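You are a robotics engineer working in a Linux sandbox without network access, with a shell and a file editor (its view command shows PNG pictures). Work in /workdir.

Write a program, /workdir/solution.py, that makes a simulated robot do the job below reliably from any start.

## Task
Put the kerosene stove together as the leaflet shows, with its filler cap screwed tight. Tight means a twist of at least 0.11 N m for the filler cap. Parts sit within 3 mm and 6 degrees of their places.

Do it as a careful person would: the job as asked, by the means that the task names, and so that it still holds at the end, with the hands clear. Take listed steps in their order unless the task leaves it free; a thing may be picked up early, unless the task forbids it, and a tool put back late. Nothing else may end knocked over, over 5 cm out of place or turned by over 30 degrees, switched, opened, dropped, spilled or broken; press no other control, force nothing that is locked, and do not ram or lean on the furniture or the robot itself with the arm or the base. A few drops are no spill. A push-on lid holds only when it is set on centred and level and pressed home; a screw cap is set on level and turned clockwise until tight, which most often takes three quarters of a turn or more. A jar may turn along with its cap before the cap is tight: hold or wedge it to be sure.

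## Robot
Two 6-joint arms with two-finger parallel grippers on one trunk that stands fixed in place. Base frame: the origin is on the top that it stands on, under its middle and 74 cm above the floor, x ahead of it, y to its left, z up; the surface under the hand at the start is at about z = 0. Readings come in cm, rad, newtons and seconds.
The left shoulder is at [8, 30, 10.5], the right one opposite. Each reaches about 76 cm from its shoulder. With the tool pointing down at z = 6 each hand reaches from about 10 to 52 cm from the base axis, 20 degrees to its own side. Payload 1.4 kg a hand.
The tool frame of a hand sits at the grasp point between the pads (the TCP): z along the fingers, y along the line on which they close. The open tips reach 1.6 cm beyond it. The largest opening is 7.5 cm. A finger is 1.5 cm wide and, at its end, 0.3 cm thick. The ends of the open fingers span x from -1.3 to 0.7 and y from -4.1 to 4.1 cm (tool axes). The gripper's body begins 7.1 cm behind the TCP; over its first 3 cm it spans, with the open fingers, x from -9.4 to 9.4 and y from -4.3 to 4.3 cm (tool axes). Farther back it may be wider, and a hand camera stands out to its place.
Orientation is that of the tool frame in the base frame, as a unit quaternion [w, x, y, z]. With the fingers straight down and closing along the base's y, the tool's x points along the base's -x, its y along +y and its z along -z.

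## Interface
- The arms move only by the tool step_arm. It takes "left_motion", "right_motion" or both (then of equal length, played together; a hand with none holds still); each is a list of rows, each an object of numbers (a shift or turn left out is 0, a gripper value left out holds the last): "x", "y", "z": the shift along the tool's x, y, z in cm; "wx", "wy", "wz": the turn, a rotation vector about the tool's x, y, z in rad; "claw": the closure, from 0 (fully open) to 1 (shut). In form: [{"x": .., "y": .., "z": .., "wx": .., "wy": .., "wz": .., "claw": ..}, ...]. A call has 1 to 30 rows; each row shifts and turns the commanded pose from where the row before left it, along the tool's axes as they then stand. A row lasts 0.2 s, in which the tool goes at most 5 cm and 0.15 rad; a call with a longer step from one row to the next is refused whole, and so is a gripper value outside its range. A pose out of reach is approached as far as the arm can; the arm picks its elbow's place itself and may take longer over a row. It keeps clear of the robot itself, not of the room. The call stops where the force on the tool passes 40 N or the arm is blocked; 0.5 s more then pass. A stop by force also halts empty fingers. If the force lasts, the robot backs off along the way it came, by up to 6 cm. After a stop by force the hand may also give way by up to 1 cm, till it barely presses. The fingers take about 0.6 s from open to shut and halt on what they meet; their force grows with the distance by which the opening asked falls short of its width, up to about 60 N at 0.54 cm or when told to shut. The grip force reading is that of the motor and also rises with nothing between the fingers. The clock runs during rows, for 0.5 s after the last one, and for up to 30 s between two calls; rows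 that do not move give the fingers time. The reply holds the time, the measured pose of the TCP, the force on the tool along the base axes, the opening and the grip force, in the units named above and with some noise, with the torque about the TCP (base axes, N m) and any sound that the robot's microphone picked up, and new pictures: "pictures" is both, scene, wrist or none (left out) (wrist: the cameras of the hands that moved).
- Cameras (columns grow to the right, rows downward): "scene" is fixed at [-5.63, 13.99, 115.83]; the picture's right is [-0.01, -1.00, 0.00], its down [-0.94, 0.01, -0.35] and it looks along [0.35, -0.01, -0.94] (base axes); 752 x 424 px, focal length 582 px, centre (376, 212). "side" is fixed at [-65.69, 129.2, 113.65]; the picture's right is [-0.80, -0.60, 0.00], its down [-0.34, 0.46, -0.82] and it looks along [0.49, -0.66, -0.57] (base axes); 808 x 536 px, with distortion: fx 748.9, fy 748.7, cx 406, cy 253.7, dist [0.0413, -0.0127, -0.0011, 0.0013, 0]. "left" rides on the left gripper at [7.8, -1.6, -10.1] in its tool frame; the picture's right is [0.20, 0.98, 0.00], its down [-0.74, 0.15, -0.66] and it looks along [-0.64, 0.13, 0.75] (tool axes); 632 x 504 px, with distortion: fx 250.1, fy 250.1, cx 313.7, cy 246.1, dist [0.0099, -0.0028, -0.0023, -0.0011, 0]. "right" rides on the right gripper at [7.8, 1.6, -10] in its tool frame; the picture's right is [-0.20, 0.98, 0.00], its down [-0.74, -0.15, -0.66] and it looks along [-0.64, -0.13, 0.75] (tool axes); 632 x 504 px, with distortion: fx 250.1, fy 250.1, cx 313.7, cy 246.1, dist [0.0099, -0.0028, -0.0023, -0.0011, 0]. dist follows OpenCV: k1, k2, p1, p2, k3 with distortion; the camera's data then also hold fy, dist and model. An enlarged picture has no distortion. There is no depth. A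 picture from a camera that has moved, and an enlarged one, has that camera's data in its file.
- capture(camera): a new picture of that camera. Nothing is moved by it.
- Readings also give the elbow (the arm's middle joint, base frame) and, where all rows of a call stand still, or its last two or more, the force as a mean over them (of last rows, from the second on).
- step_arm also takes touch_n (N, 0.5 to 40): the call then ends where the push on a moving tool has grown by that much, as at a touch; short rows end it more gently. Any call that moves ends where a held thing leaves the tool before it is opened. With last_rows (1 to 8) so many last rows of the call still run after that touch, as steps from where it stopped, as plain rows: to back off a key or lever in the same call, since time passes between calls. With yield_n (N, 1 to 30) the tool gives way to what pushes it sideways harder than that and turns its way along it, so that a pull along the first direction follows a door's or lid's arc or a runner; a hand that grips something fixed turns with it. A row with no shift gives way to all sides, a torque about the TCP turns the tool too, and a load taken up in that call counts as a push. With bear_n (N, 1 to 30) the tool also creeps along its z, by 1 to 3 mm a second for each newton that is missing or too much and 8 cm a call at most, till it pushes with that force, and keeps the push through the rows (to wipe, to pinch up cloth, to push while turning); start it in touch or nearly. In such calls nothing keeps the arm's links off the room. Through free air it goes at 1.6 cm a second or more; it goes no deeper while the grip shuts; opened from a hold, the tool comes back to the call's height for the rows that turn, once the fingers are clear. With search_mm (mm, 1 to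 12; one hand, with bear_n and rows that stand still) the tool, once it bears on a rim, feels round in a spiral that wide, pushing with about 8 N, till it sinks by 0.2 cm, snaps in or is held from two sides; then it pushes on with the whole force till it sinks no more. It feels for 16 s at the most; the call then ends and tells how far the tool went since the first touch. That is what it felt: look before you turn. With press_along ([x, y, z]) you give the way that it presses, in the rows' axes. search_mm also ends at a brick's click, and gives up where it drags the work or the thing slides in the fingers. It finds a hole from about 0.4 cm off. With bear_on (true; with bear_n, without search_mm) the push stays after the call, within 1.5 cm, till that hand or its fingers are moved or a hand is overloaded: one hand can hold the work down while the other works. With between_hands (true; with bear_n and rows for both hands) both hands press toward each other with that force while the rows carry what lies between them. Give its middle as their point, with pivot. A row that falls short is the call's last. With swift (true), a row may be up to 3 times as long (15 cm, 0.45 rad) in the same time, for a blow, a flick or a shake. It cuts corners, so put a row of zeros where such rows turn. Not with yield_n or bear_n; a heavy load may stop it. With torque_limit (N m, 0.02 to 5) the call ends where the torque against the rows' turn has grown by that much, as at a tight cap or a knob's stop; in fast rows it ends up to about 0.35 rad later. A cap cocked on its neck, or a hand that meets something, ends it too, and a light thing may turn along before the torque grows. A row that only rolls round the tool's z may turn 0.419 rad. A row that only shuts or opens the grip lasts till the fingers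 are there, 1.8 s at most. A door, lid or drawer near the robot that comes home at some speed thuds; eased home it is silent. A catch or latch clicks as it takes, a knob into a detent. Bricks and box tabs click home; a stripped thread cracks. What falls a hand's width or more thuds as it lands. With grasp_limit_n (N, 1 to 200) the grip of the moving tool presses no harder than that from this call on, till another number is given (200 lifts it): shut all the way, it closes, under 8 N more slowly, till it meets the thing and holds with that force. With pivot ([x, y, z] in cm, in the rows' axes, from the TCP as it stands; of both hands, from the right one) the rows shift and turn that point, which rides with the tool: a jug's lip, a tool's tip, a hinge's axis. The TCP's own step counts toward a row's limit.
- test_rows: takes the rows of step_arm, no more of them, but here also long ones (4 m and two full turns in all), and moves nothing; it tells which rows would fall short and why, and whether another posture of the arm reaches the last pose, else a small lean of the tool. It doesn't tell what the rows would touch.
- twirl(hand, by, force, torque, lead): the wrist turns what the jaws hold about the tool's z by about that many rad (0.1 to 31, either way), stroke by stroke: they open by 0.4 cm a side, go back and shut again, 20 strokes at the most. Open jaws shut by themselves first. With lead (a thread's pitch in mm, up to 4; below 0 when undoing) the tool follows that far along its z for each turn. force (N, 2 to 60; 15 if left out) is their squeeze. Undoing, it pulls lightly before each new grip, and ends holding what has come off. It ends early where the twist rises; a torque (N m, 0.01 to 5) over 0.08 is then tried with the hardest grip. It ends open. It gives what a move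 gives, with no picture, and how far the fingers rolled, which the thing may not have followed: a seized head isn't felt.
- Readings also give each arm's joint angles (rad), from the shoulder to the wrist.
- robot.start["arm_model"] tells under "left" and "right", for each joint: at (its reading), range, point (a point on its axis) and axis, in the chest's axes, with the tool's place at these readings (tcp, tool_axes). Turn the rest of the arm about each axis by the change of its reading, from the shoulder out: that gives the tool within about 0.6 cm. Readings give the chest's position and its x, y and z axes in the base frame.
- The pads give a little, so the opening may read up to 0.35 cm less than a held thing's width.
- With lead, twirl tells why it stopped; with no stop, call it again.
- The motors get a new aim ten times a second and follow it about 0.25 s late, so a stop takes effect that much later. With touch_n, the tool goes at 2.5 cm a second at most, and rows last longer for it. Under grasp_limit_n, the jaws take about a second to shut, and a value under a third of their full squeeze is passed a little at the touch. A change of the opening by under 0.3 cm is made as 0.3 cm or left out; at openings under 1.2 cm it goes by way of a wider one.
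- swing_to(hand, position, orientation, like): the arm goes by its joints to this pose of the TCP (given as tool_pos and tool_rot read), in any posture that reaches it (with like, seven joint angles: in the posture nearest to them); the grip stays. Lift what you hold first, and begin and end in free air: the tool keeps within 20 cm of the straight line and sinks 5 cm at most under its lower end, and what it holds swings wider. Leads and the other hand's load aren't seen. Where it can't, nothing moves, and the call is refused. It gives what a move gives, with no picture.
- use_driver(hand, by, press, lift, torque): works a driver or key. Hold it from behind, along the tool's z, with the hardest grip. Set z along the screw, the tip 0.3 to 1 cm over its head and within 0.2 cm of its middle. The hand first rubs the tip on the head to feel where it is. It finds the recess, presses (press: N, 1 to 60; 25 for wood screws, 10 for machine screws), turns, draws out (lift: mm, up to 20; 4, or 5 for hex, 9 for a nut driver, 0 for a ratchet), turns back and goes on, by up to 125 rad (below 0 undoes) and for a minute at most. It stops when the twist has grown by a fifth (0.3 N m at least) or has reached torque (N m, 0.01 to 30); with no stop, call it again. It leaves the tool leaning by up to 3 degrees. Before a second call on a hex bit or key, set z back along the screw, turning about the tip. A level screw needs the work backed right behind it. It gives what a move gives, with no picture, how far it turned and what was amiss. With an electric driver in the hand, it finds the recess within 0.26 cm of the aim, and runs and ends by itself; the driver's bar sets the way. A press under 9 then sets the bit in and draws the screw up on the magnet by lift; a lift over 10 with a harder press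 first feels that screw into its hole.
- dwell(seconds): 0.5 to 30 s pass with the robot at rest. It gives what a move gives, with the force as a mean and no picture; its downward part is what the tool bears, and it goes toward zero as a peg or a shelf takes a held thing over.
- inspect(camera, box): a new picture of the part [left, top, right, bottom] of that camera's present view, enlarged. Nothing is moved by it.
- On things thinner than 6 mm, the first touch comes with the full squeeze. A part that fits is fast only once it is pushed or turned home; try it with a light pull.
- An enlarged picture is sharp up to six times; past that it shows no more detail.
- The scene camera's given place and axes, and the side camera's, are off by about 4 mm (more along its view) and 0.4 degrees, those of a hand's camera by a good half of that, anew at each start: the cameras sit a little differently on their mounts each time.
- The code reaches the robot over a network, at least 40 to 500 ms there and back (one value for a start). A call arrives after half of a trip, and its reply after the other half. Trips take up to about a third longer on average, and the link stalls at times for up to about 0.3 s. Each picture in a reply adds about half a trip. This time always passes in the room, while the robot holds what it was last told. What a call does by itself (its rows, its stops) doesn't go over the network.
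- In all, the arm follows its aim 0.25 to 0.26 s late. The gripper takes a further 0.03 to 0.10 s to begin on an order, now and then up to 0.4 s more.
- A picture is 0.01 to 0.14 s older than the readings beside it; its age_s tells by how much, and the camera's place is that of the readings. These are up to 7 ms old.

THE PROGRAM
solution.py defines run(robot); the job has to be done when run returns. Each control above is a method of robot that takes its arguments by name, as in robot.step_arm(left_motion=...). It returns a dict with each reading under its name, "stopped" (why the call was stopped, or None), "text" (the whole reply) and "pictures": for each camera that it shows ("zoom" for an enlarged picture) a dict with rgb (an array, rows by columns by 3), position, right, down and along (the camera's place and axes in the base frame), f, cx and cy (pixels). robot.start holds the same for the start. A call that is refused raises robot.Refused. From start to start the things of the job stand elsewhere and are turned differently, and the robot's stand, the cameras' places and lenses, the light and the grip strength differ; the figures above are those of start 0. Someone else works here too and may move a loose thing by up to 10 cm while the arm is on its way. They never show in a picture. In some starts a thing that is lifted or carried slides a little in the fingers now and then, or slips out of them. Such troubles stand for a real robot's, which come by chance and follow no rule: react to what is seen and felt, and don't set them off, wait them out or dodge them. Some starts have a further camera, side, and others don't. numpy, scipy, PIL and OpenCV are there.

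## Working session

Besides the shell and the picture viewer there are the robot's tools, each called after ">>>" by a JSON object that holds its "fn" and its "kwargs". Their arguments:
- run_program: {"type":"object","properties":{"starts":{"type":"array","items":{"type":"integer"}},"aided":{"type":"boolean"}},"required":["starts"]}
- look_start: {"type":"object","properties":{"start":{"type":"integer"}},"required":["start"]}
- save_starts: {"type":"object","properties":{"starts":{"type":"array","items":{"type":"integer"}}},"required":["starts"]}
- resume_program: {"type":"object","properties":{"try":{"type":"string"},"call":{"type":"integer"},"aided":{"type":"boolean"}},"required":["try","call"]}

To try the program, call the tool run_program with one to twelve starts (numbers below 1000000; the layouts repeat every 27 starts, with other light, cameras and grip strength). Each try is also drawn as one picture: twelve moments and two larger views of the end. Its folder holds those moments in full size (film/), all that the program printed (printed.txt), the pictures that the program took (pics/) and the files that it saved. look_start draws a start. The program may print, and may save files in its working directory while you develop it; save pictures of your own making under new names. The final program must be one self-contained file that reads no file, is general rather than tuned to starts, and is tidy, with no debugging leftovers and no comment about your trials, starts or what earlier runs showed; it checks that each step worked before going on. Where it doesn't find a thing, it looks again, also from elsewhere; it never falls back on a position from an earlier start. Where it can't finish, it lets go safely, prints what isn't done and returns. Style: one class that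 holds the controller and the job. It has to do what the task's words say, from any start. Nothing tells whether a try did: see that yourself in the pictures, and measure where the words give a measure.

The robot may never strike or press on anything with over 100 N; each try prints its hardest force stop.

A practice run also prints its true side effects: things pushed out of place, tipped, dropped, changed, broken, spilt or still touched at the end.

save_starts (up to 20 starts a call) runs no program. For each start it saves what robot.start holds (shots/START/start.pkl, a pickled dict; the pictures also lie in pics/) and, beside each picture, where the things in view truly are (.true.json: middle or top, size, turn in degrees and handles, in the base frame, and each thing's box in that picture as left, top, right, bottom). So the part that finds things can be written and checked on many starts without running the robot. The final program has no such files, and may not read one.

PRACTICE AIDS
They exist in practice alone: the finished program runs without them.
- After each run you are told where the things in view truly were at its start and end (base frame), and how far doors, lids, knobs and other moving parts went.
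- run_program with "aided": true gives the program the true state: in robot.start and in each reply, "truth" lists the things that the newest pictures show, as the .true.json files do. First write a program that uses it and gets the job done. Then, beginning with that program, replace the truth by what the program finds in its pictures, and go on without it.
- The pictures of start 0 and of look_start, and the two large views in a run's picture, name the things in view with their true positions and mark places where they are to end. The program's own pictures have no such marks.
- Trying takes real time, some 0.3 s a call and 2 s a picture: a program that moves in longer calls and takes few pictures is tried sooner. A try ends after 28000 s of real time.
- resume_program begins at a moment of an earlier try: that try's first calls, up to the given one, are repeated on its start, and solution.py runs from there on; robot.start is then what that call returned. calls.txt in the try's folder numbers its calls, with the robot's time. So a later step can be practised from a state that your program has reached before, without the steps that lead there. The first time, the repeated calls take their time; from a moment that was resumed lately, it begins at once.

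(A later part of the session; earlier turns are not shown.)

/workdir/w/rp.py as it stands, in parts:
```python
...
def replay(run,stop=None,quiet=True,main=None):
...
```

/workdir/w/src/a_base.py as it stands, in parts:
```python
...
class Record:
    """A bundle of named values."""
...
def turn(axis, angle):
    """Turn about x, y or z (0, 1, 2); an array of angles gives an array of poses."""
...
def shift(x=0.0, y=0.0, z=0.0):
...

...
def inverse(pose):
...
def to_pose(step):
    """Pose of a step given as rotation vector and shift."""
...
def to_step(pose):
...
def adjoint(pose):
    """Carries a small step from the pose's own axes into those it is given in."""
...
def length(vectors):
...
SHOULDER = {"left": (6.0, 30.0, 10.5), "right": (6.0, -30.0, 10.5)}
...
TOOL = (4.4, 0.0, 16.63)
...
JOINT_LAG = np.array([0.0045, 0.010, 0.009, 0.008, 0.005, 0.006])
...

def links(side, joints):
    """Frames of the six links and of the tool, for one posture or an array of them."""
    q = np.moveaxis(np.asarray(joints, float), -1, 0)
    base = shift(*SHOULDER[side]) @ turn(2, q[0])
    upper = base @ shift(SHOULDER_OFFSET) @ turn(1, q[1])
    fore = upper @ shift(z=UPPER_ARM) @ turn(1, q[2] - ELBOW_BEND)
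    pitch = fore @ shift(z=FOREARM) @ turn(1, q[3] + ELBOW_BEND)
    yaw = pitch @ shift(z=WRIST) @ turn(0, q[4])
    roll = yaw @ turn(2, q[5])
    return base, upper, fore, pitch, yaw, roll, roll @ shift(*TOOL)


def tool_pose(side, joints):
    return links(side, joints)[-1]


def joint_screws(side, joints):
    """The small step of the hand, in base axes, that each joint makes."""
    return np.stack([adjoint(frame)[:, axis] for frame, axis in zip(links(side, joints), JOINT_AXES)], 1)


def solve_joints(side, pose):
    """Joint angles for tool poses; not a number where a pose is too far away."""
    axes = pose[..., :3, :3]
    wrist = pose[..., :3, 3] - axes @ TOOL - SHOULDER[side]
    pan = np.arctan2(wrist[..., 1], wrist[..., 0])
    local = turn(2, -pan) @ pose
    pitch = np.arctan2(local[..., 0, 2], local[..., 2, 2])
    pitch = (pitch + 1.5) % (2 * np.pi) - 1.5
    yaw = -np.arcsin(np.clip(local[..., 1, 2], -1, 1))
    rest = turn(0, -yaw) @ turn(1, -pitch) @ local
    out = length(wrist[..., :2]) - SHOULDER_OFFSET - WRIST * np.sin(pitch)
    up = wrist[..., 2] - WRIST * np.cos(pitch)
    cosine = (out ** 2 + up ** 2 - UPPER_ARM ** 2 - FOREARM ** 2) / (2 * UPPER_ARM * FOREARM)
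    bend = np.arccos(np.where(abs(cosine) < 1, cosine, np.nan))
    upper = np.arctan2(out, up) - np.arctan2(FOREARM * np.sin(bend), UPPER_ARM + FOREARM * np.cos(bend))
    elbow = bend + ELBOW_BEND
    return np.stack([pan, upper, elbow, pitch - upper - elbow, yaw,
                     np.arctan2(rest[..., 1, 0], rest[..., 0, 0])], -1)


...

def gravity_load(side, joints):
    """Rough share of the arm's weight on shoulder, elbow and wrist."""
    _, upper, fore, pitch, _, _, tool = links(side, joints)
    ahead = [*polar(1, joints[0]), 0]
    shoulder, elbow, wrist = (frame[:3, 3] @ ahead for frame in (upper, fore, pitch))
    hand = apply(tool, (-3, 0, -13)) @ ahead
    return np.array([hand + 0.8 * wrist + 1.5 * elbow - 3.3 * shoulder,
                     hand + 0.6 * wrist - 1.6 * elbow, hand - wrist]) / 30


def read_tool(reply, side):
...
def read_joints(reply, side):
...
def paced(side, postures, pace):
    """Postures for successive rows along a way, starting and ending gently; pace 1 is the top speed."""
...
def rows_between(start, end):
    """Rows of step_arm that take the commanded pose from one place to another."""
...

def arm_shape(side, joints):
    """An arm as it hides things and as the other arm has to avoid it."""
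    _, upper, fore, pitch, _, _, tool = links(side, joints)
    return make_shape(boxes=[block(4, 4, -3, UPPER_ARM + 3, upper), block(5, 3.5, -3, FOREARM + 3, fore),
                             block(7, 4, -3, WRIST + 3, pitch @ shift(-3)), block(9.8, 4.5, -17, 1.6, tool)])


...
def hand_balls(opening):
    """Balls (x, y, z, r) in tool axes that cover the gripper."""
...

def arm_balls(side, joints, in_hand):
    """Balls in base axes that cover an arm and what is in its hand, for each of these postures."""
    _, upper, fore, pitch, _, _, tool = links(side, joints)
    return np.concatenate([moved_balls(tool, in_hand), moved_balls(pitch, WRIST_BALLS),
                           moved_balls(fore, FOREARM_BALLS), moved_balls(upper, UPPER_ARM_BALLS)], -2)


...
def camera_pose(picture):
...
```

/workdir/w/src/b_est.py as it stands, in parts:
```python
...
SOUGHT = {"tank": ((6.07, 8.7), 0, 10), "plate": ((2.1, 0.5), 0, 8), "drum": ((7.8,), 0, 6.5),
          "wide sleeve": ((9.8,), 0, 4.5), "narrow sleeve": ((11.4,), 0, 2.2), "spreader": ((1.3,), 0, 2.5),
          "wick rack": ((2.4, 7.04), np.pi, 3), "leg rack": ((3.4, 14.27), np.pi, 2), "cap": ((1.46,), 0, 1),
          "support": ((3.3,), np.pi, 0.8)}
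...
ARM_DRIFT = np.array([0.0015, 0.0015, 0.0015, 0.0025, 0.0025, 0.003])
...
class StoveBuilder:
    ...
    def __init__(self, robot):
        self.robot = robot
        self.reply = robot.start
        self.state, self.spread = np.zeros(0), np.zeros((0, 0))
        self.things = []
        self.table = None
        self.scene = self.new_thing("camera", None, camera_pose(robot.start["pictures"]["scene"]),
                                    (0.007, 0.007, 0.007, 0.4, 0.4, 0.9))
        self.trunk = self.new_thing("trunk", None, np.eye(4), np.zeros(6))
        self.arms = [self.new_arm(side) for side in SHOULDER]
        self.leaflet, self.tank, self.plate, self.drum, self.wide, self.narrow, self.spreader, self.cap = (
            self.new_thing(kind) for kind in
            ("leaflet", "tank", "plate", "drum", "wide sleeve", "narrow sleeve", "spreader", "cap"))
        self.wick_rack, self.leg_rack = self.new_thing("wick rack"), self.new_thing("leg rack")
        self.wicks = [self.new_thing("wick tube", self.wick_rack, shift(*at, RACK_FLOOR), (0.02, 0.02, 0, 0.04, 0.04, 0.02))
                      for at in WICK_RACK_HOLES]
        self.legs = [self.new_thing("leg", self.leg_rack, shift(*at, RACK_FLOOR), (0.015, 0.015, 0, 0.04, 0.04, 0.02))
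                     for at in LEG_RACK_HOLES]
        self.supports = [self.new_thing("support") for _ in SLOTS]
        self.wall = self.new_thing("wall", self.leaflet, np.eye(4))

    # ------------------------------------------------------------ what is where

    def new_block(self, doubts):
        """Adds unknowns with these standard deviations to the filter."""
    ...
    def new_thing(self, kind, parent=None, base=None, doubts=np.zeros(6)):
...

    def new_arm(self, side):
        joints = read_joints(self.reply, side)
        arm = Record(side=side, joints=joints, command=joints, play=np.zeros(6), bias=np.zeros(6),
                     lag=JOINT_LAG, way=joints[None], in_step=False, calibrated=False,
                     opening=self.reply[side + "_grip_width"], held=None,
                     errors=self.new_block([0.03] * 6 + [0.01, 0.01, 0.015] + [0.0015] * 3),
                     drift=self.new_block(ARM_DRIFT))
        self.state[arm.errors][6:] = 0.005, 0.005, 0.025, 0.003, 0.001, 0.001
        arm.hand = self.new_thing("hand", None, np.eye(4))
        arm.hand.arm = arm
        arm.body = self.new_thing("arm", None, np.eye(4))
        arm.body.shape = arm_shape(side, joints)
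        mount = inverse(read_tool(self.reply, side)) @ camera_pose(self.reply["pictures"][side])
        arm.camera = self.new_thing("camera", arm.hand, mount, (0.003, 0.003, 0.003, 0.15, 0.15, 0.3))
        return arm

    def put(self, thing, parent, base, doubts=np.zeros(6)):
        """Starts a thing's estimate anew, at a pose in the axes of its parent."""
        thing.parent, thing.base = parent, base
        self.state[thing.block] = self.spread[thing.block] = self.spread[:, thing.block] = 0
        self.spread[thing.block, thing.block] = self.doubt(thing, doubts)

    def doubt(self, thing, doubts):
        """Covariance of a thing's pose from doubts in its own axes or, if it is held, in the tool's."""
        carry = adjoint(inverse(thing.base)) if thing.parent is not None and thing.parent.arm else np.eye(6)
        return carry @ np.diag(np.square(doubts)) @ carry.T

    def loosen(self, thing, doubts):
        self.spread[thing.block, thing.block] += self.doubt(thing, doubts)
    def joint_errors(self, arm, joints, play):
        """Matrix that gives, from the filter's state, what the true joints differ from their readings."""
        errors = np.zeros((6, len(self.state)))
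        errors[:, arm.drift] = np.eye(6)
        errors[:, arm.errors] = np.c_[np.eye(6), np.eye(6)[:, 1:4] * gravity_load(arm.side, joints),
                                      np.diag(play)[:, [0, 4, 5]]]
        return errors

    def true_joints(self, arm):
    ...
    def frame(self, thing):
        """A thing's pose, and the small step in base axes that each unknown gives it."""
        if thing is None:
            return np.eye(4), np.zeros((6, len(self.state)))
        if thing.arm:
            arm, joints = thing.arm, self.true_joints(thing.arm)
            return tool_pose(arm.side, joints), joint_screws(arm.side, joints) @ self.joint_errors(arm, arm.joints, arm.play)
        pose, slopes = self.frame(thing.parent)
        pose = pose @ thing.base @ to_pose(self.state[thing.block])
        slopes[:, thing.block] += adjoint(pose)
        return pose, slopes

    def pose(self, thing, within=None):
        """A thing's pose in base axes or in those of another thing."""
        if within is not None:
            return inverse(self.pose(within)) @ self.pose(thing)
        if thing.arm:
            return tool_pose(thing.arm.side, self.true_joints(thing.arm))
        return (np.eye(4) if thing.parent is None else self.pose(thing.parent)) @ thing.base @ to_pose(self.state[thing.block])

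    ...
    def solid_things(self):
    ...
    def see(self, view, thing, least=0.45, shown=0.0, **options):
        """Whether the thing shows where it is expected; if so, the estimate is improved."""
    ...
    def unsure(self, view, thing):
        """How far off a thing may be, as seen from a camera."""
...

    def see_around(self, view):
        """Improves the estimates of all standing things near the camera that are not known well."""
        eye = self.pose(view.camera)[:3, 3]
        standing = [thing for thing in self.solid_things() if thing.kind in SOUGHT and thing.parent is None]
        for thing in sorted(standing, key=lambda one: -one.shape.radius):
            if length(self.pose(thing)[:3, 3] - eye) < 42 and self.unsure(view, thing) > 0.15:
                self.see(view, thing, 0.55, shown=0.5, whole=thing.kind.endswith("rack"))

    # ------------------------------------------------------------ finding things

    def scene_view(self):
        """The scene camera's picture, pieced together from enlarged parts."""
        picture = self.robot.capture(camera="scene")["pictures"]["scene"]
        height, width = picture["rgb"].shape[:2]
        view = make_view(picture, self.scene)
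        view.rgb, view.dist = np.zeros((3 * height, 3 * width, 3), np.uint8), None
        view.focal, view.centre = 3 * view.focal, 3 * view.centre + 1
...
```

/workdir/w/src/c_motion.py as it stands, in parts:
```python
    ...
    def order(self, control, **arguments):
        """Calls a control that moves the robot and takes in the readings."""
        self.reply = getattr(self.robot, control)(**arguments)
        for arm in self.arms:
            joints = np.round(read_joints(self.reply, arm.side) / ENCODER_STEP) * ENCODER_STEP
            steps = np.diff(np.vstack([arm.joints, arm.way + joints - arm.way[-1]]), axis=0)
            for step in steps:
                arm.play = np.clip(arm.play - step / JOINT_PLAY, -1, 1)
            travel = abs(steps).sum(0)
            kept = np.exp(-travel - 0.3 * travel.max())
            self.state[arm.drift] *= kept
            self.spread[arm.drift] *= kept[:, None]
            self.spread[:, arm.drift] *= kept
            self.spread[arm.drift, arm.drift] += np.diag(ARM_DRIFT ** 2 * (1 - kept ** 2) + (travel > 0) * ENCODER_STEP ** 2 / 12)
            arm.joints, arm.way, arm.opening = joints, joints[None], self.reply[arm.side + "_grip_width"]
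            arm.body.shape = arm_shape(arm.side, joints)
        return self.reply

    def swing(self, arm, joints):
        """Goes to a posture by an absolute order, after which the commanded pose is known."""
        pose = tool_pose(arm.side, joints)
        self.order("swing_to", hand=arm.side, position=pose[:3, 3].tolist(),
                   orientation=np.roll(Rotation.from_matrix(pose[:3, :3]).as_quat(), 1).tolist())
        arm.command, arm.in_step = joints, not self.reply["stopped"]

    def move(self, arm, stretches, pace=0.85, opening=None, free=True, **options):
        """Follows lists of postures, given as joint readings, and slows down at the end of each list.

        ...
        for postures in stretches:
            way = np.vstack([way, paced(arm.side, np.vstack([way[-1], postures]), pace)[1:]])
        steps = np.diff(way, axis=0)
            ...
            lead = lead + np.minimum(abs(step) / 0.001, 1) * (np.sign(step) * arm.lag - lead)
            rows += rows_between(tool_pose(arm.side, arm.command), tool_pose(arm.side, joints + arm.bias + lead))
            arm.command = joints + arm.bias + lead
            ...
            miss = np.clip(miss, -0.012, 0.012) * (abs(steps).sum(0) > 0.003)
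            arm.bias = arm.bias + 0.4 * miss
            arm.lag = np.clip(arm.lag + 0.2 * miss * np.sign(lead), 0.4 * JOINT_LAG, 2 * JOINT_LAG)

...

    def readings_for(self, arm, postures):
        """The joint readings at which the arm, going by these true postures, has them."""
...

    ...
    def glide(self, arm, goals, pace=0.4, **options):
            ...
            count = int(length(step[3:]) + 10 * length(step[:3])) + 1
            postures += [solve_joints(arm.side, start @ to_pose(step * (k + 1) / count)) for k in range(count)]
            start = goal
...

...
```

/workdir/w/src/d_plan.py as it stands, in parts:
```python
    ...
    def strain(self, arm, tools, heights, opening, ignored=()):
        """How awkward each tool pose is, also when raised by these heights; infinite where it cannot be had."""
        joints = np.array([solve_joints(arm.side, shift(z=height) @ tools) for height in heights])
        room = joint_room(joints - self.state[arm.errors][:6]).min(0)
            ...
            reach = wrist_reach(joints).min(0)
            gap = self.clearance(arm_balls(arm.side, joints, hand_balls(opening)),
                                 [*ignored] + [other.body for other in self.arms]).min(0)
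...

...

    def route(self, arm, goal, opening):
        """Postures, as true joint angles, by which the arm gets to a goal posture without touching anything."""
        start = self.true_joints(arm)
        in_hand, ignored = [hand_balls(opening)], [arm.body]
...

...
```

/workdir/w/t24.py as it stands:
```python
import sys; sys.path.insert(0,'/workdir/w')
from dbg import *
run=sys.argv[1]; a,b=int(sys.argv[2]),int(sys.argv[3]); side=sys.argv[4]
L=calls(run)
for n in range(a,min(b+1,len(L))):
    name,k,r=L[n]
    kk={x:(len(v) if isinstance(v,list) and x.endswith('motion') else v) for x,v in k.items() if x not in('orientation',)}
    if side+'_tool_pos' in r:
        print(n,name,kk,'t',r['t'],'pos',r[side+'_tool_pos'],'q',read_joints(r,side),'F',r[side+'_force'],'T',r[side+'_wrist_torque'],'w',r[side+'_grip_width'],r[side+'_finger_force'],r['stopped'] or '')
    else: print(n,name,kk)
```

```bash
cd /workdir/w
python3 - <<'EOF'
import re
p='src/a_base.py'; s=open(p).read()
s=s.replace('''def links(side, joints):
    """Frames of the six links and of the tool, for one posture or an array of them."""''','''def links(stand, joints):
    """Frames of the six links and of the tool of an arm on this stand, for one posture or an array of them."""''')
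s=s.replace("base = shift(*SHOULDER[side]) @ turn(2, q[0])","base = stand @ turn(2, q[0])")
s=s.replace('''    axes = pose[..., :3, :3]
    wrist = pose[..., :3, 3] - axes @ TOOL - SHOULDER[side]
''','''    pose = inverse(stand) @ pose
    wrist = pose[..., :3, 3] - pose[..., :3, :3] @ TOOL
''')
for f in ('tool_pose','joint_screws','solve_joints','links','raised','paced','arm_shape','arm_balls'):
    s=s.replace(f+'(side, ',f+'(stand, ')
s=s.replace('''def gravity_load(side, joints):''','''def gravity_load(joints):''').replace('''    _, upper, fore, pitch, _, _, tool = links(stand, joints)
    ahead =''','''    _, upper, fore, pitch, _, _, tool = links(np.eye(4), joints)
    ahead =''')
open(p,'w').write(s)

p='src/b_est.py'; s=open(p).read()
a=s.index('    def new_arm(self'); b=s.index('    def put(self')
s=s[:a]+'''    def new_arm(self, side):
        """An arm's unknowns: its joints' offsets, sag and play, the place of its foot and that of its camera."""
        joints = read_joints(self.reply, side)
        arm = Record(side=side, stand=shift(*SHOULDER[side]), joints=joints, command=joints, play=np.zeros(6),
                     bias=np.zeros(6), lag=JOINT_LAG, way=joints[None], in_step=False, calibrated=False,
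                     opening=self.reply[side + "_grip_width"], held=None, grip=None,
                     errors=self.new_block([0.015] * 3 + [0.045] * 3 + [0.005, 0.007, 0.012] + [0.0015] * 3),
                     drift=self.new_block(ARM_DRIFT))
        self.state[arm.errors][6:] = 0.001, 0.008, 0.008, 0.003, 0.001, 0.001
        arm.foot = self.new_thing("foot", None, arm.stand, (0.006, 0.008, 0.001, 2, 2, 2))
        arm.hand = self.new_thing("hand", arm.foot, np.eye(4))
        arm.hand.arm = arm
        arm.body = self.new_thing("arm", None, np.eye(4))
        arm.body.shape = arm_shape(arm.stand, joints)
        mount = inverse(read_tool(self.reply, side)) @ camera_pose(self.reply["pictures"][side])
        arm.camera = self.new_thing("camera", arm.hand, mount, (0.003, 0.003, 0.003, 0.15, 0.15, 0.3))
        self.measure(arm.hand, tool_pose(arm.stand, joints), (1, 1, 1, 0.25, 0.25, 0.25))
        return arm

    def measure(self, thing, pose, doubts):
        """Takes in that a thing is at a pose, within doubts in the thing's axes."""
        now, slopes = self.frame(thing)
        slopes = adjoint(inverse(now)) @ slopes
        gain = np.linalg.solve(slopes @ self.spread @ slopes.T + np.diag(np.square(doubts)), slopes @ self.spread).T
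        self.state += gain @ to_step(inverse(now) @ pose)
        self.spread -= gain @ slopes @ self.spread

'''+s[b:]
s=s.replace("gravity_load(arm.side, joints)","gravity_load(joints)")
s=s.replace('''        if thing.arm:
            arm, joints = thing.arm, self.true_joints(thing.arm)
            return tool_pose(arm.side, joints), joint_screws(arm.side, joints) @ self.joint_errors(arm, arm.joints, arm.play)
        pose, slopes = self.frame(thing.parent)
''','''        pose, slopes = self.frame(thing.parent)
        if thing.arm:
            arm, joints = thing.arm, self.true_joints(thing.arm)
            return tool_pose(pose, joints), slopes + joint_screws(pose, joints) @ self.joint_errors(arm, arm.joints, arm.play)
''')
s=s.replace("return tool_pose(thing.arm.side, self.true_joints(thing.arm))","return tool_pose(self.pose(thing.parent), self.true_joints(thing.arm))")
s=s.replace('''        self.wall = self.new_thing("wall", self.leaflet, np.eye(4))
''','''        self.wall = self.new_thing("wall", self.leaflet, np.eye(4))
        self.steps = self.leaflet_steps()
''')
a=s.index('    def see_around(self'); b=s.index('    # ------------------------------------------------------------ finding')
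s=s[:a]+'''    def see_around(self, view):
        """Improves the estimates of the things on the table near the camera that are not known well; gives those seen."""
        eye = self.pose(view.camera)[:3, 3]
        standing = [thing for thing in self.solid_things() if thing.kind in SOUGHT and thing.parent is None]
        return [thing for thing in sorted(standing, key=lambda one: -one.shape.radius)
                if length(self.pose(thing)[:3, 3] - eye) < 42 + thing.shape.radius and self.unsure(view, thing) > 0.15
                and self.see(view, thing, 0.55, shown=0.2 if thing is self.tank else 0.5, whole=True)]

'''+s[b:]
open(p,'w').write(s)

p='src/c_motion.py'; s=open(p).read()
s=s.replace("arm_shape(arm.side,","arm_shape(arm.stand,").replace("pose = tool_pose(arm.side, joints)","pose = tool_pose(arm.stand, joints)").replace("paced(arm.side,","paced(arm.stand,")
s=s.replace("rows_between(tool_pose(arm.side, arm.command), tool_pose(arm.side, joints + arm.bias + lead))","rows_between(tool_pose(arm.stand, arm.command), tool_pose(arm.stand, joints + arm.bias + lead))")
s=s.replace("solve_joints(arm.side, start @ to_pose(step * (k + 1) / count))","self.posture(arm, start @ to_pose(step * (k + 1) / count))").replace("joint_screws(arm.side, joints)","joint_screws(self.pose(arm.foot), joints)")
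s=s.replace('''    def readings_for(self''','''    def posture(self, arm, tools):
        """The true joint angles for true tool poses."""
        return solve_joints(self.pose(arm.foot), tools)

    def readings_for(self''')
s=s.replace("arm.bias = arm.bias + 0.4 * miss","arm.bias = np.clip(arm.bias + 0.4 * miss, -0.015, 0.015)")
open(p,'w').write(s)

p='src/d_plan.py'; s=open(p).read()
s=s.replace("solve_joints(arm.side, shift(z=height) @ tools)","self.posture(arm, shift(z=height) @ tools)").replace("arm_balls(arm.side, joints, hand_balls(opening))","arm_balls(self.pose(arm.foot), joints, hand_balls(opening))")
a=s.index('    def route(self'); r=s[a:].replace("arm.side, ","stand, ").replace("start = self.true_joints(arm)","stand, start = self.pose(arm.foot), self.true_joints(arm)")
s=s[:a]+r
open(p,'w').write(s)
EOF
grep -n "side" src/*.py | grep -v "reply\[\|self.robot\|Trouble\|for side in\|side \*" | cut -c1-170; cat sim.py t23.py t20.py t21.py build.py
```

```text
src/a_base.py:163:def read_tool(reply, side):
src/a_base.py:169:def read_joints(reply, side):
src/a_base.py:171:    sign = -1 if side == "left" else 1
src/a_base.py:221:    Edges: rings (x, y, r, z), lines (start, end), sides of rods (x, y, r, z0, z1).
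src/a_base.py:385:    def outside(beyond):
src/a_base.py:392:        least = np.minimum(least, outside(np.c_[across, np.maximum(z0 - points[:, 2], points[:, 2] - z1)]))
src/a_base.py:394:        least = np.minimum(least, outside(abs(apply(inverse(pose), points)) - half))
src/a_base.py:510:    aside = np.c_[normals[:, 1], -normals[:, 0]][:, None]
src/a_base.py:511:    gx, gy = (sum(pick_pixels(grad, line + k * aside) for k in (-1.2, 0, 1.2)) / 3 for grad in grads)
src/a_base.py:572:    for side, levels in product((-1, 1), (((1.7, -0.8, 0.35), (-1.2, -3.2, 0.8)), ((-1.2, -3.2, 0.8), (-6, -7.5, 2.9)))):
src/a_base.py:583:    inside = ((pixels > border) & (pixels < size - 1 - border)).all(-1)
src/a_base.py:586:        inside &= ~view.blocked[spot[..., 1], spot[..., 0]]
src/a_base.py:587:    return inside
src/b_est.py:85:    def new_arm(self, side):
src/b_est.py:87:        joints = read_joints(self.reply, side)
src/b_est.py:88:        arm = Record(side=side, stand=shift(*SHOULDER[side]), joints=joints, command=joints, play=np.zeros(6),
src/c_motion.py:8:            joints = np.round(read_joints(self.reply, arm.side) / ENCODER_STEP) * ENCODER_STEP
src/c_motion.py:25:        self.order("swing_to", hand=arm.side, position=pose[:3, 3].tolist(),
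src/c_motion.py:49:            if self.order("step_arm", **{arm.side + "_motion": list(part)}, **options)["stopped"]:
src/c_motion.py:61:        """From the starting posture up, back and aside, clear of the scene camera's view."""
src/c_motion.py:63:        self.move(arm, [[arm.joints + (0, -0.3, -0.1, 0, 0, 0), tucked, np.r_[PARKED[arm.side][0], TUCKED[1:]]]], free=False)
src/c_motion.py:64:        self.swing(arm, PARKED[arm.side])
src/c_motion.py:88:            self.travel(arm, PARKED[arm.side] + self.state[arm.errors][:6])
src/c_motion.py:129:        self.order("step_arm", **{arm.side + "_motion": [{"claw": 1 - opening / FULL_OPENING}]}, **options)
src/d_plan.py:22:        """How far a thing has to be lifted from a pose to be clear of all around it and free to go sideways."""
src/d_plan.py:24:        aside = np.array([np.eye(4)] + [shift(*polar(far, k * np.pi / 2)) for far in (1.7, 3.4) for k in range(4)])
src/d_plan.py:26:            gaps = self.clearance(moved_balls(aside @ shift(z=height) @ pose, balls), ignored)
src/d_plan.py:90:                return length(pose[:2, 3] - SHOULDER[arm.side][:2])
src/d_plan.py:110:        return abs(arm.joints - PARKED[arm.side]).max() < 0.1
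src/e_job.py:5:        """Looks at the tank, or else at another large thing, from several sides to learn the arm's errors."""
src/e_job.py:15:        postures = solve_joints(arm.side, tools)
src/e_job.py:30:        self.travel(arm, solve_joints(arm.side, above @ self.pose(thing) @ job.hold), grip.opening)
src/e_job.py:69:        self.travel(arm, solve_joints(arm.side, tool(lift)))
src/e_job.py:102:            self.order("twirl", hand=arm.side, by=9, force=15, torque=0.2, lead=2)
"""A stand-in robot for dry runs: ideal joints, blank pictures."""
from dbg import *
class Fake:
    class Refused(Exception): pass
    def __init__(s,b,start):
        s.b=b; s.start=start; s.T={h:tool_pose(h,PARKED[h]) for h in PARKED}; s.w={h:7.5 for h in PARKED}; s.t=0; s.width=1
    def r(s):
        out={'t':s.t,'stopped':None,'text':''}
        for h in s.T:
            q=solve_joints(h,s.T[h]); g=-1 if h=='left' else 1
            out[h+'_joint angles']=[g*q[0],q[1],0,q[2],q[3],g*q[4]+np.pi/2,g*q[5]]; out[h+'_grip_width']=s.w[h]; out[h+'_force']=[0,0,0]; out[h+'_finger_force']=0; out[h+'_wrist_torque']=[0,0,0]
        return out
    def step_arm(s,**k):
        for h in s.T:
            rows=k.get(h+'_motion',[]); assert len(rows)<=30
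            for r in rows:
                st=np.array([r.get(x,0) for x in ('wx','wy','wz','x','y','z')],float); assert length(st[:3])<=.15 and length(st[3:])<=5
                s.T[h]=s.T[h]@to_pose(st); s.t+=.2
                if 'claw' in r: s.w[h]=7.5*(1-r['claw']) if r['claw']<1 else s.width
        s.t+=.8; return s.r()
    def swing_to(s,hand,position,orientation):
        s.T[hand]=read_tool({hand+'_tool_pos':position,hand+'_tool_rot':orientation},hand); return s.r()
    def twirl(s,**k): return s.r()
    def capture(s,camera): return {'pictures':{camera:s.start['pictures'][camera]}}
    def inspect(s,camera,box): return {'pictures':{'zoom':s.start['pictures'][camera]}}
from sim import *
from t21 import load_layout
for s in map(int,sys.argv[1:]):
    b=load_layout(s); b.robot=F=Fake(b,pickle.load(open(f'../shots/{s}/start.pkl','rb'))); b.reply=F.r()
    for a in b.arms: a.command=a.joints.copy(); a.way=a.joints[None]; a.calibrated=False
    b.see=lambda *a,**k: True; b.see_fingers=lambda *a: None
    tk=b.take
    def take(job): F.width=job.grip.width; tk(job)
    b.take=take; b.note=lambda *a: print(*a) if a[0]=='=====' else None
    for things,seats in b.steps():
        things=list(things)
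        while things: b.mount(things,seats)
from dbg import *
ims=[]
for s in map(int,sys.argv[1:]):
    b,v=survey_builder(s); t0=time.time()
    b.learn_table(v); m=b.match; log=[]
    def mm(*a,**k):
        f=m(*a,**k); log.append(f); return f
    b.match=mm; out=[]
    for t in [b.tank,b.plate,b.drum,b.wide,b.narrow,b.spreader,b.wick_rack,b.leg_rack,b.cap]+b.supports:
        log.clear(); ok=b.find(v,t); out.append(t.kind[:4]+('' if ok else ' MISSED')+' '+'/'.join('%d'%(100*x) for x in sorted(f.share for f in log)[::-1][:2]))
    print(s,'%.0fs'%(time.time()-t0),'; '.join(out))
    ims.append(topmap(b,v)); del b.match; b.robot=None; b.reply=None
    pickle.dump(b,open(f'/workdir/w/lay/{s}.pkl','wb'))
mont(ims,4,'/workdir/w/m0.png',.75,labels=sys.argv[1:])
from dbg import *
def load_layout(s):
    b=pickle.load(open(f'/workdir/w/lay/{s}.pkl','rb'))
    for a in b.arms: a.joints=PARKED[a.side].copy(); a.body.shape=arm_shape(a.side,a.joints); a.calibrated=True
    return b
if __name__=='__main__':
  for s in map(int,sys.argv[1:]):
    b=load_layout(s); t0=time.time(); out=[]; tr=0
    for things,seats in b.steps():
        things=list(things); seats=list(seats); o=things[0].kind[:4]+':'
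        while things:
            p=b.plan(things,seats,b.arms)
            if not np.isfinite(p.cost):
                p.thing=things[0]; p.seat=seats[0]; p.target=p.seat.pose; o+=' NONE'
            else:
                o+=' %s%.0f(%.1f)'%(p.arm.side[0],p.cost,p.grip.tilt); a=p.arm; t1=time.time()
                for x in b.arms:
                    if x is not a: x.joints=PARKED[x.side].copy(); x.body.shape=arm_shape(x.side,x.joints)
                try:
                    P=b.pose(p.thing); q=solve_joints(a.side,shift(z=b.rise(p.thing,p.grip))@P@p.hold); b.route(a,q,p.grip.opening)
                    a.joints=solve_joints(a.side,shift(z=b.free_height(p.thing,P))@P@p.hold); b.state[a.errors]=0
                    b.put(p.thing,a.hand,inverse(p.hold)); a.held=p.thing
                    T=b.pose(p.seat.parent)@p.target
                    b.route(a,solve_joints(a.side,shift(z=b.free_height(p.thing,T))@T@p.hold),p.grip.width)
                except Trouble as e: o+='NOWAY'+('h' if a.held else 'e')
                T=b.pose(p.seat.parent)@p.target; a.held=None; a.joints=solve_joints(a.side,shift(z=b.rise(p.thing,p.grip))@T@p.hold); tr+=time.time()-t1
            b.put(p.thing,p.seat.parent,p.target); things.remove(p.thing); seats.remove(p.seat)
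        out.append(o)
    print(s,'%.0fs/%.0fs'%(time.time()-t0,tr),' '.join(out),flush=True)
import glob
s=''.join(open(f).read() for f in sorted(glob.glob('/workdir/w/src/[a-z]_*.py')))
open('/workdir/w/stove.py','w').write(s)
```

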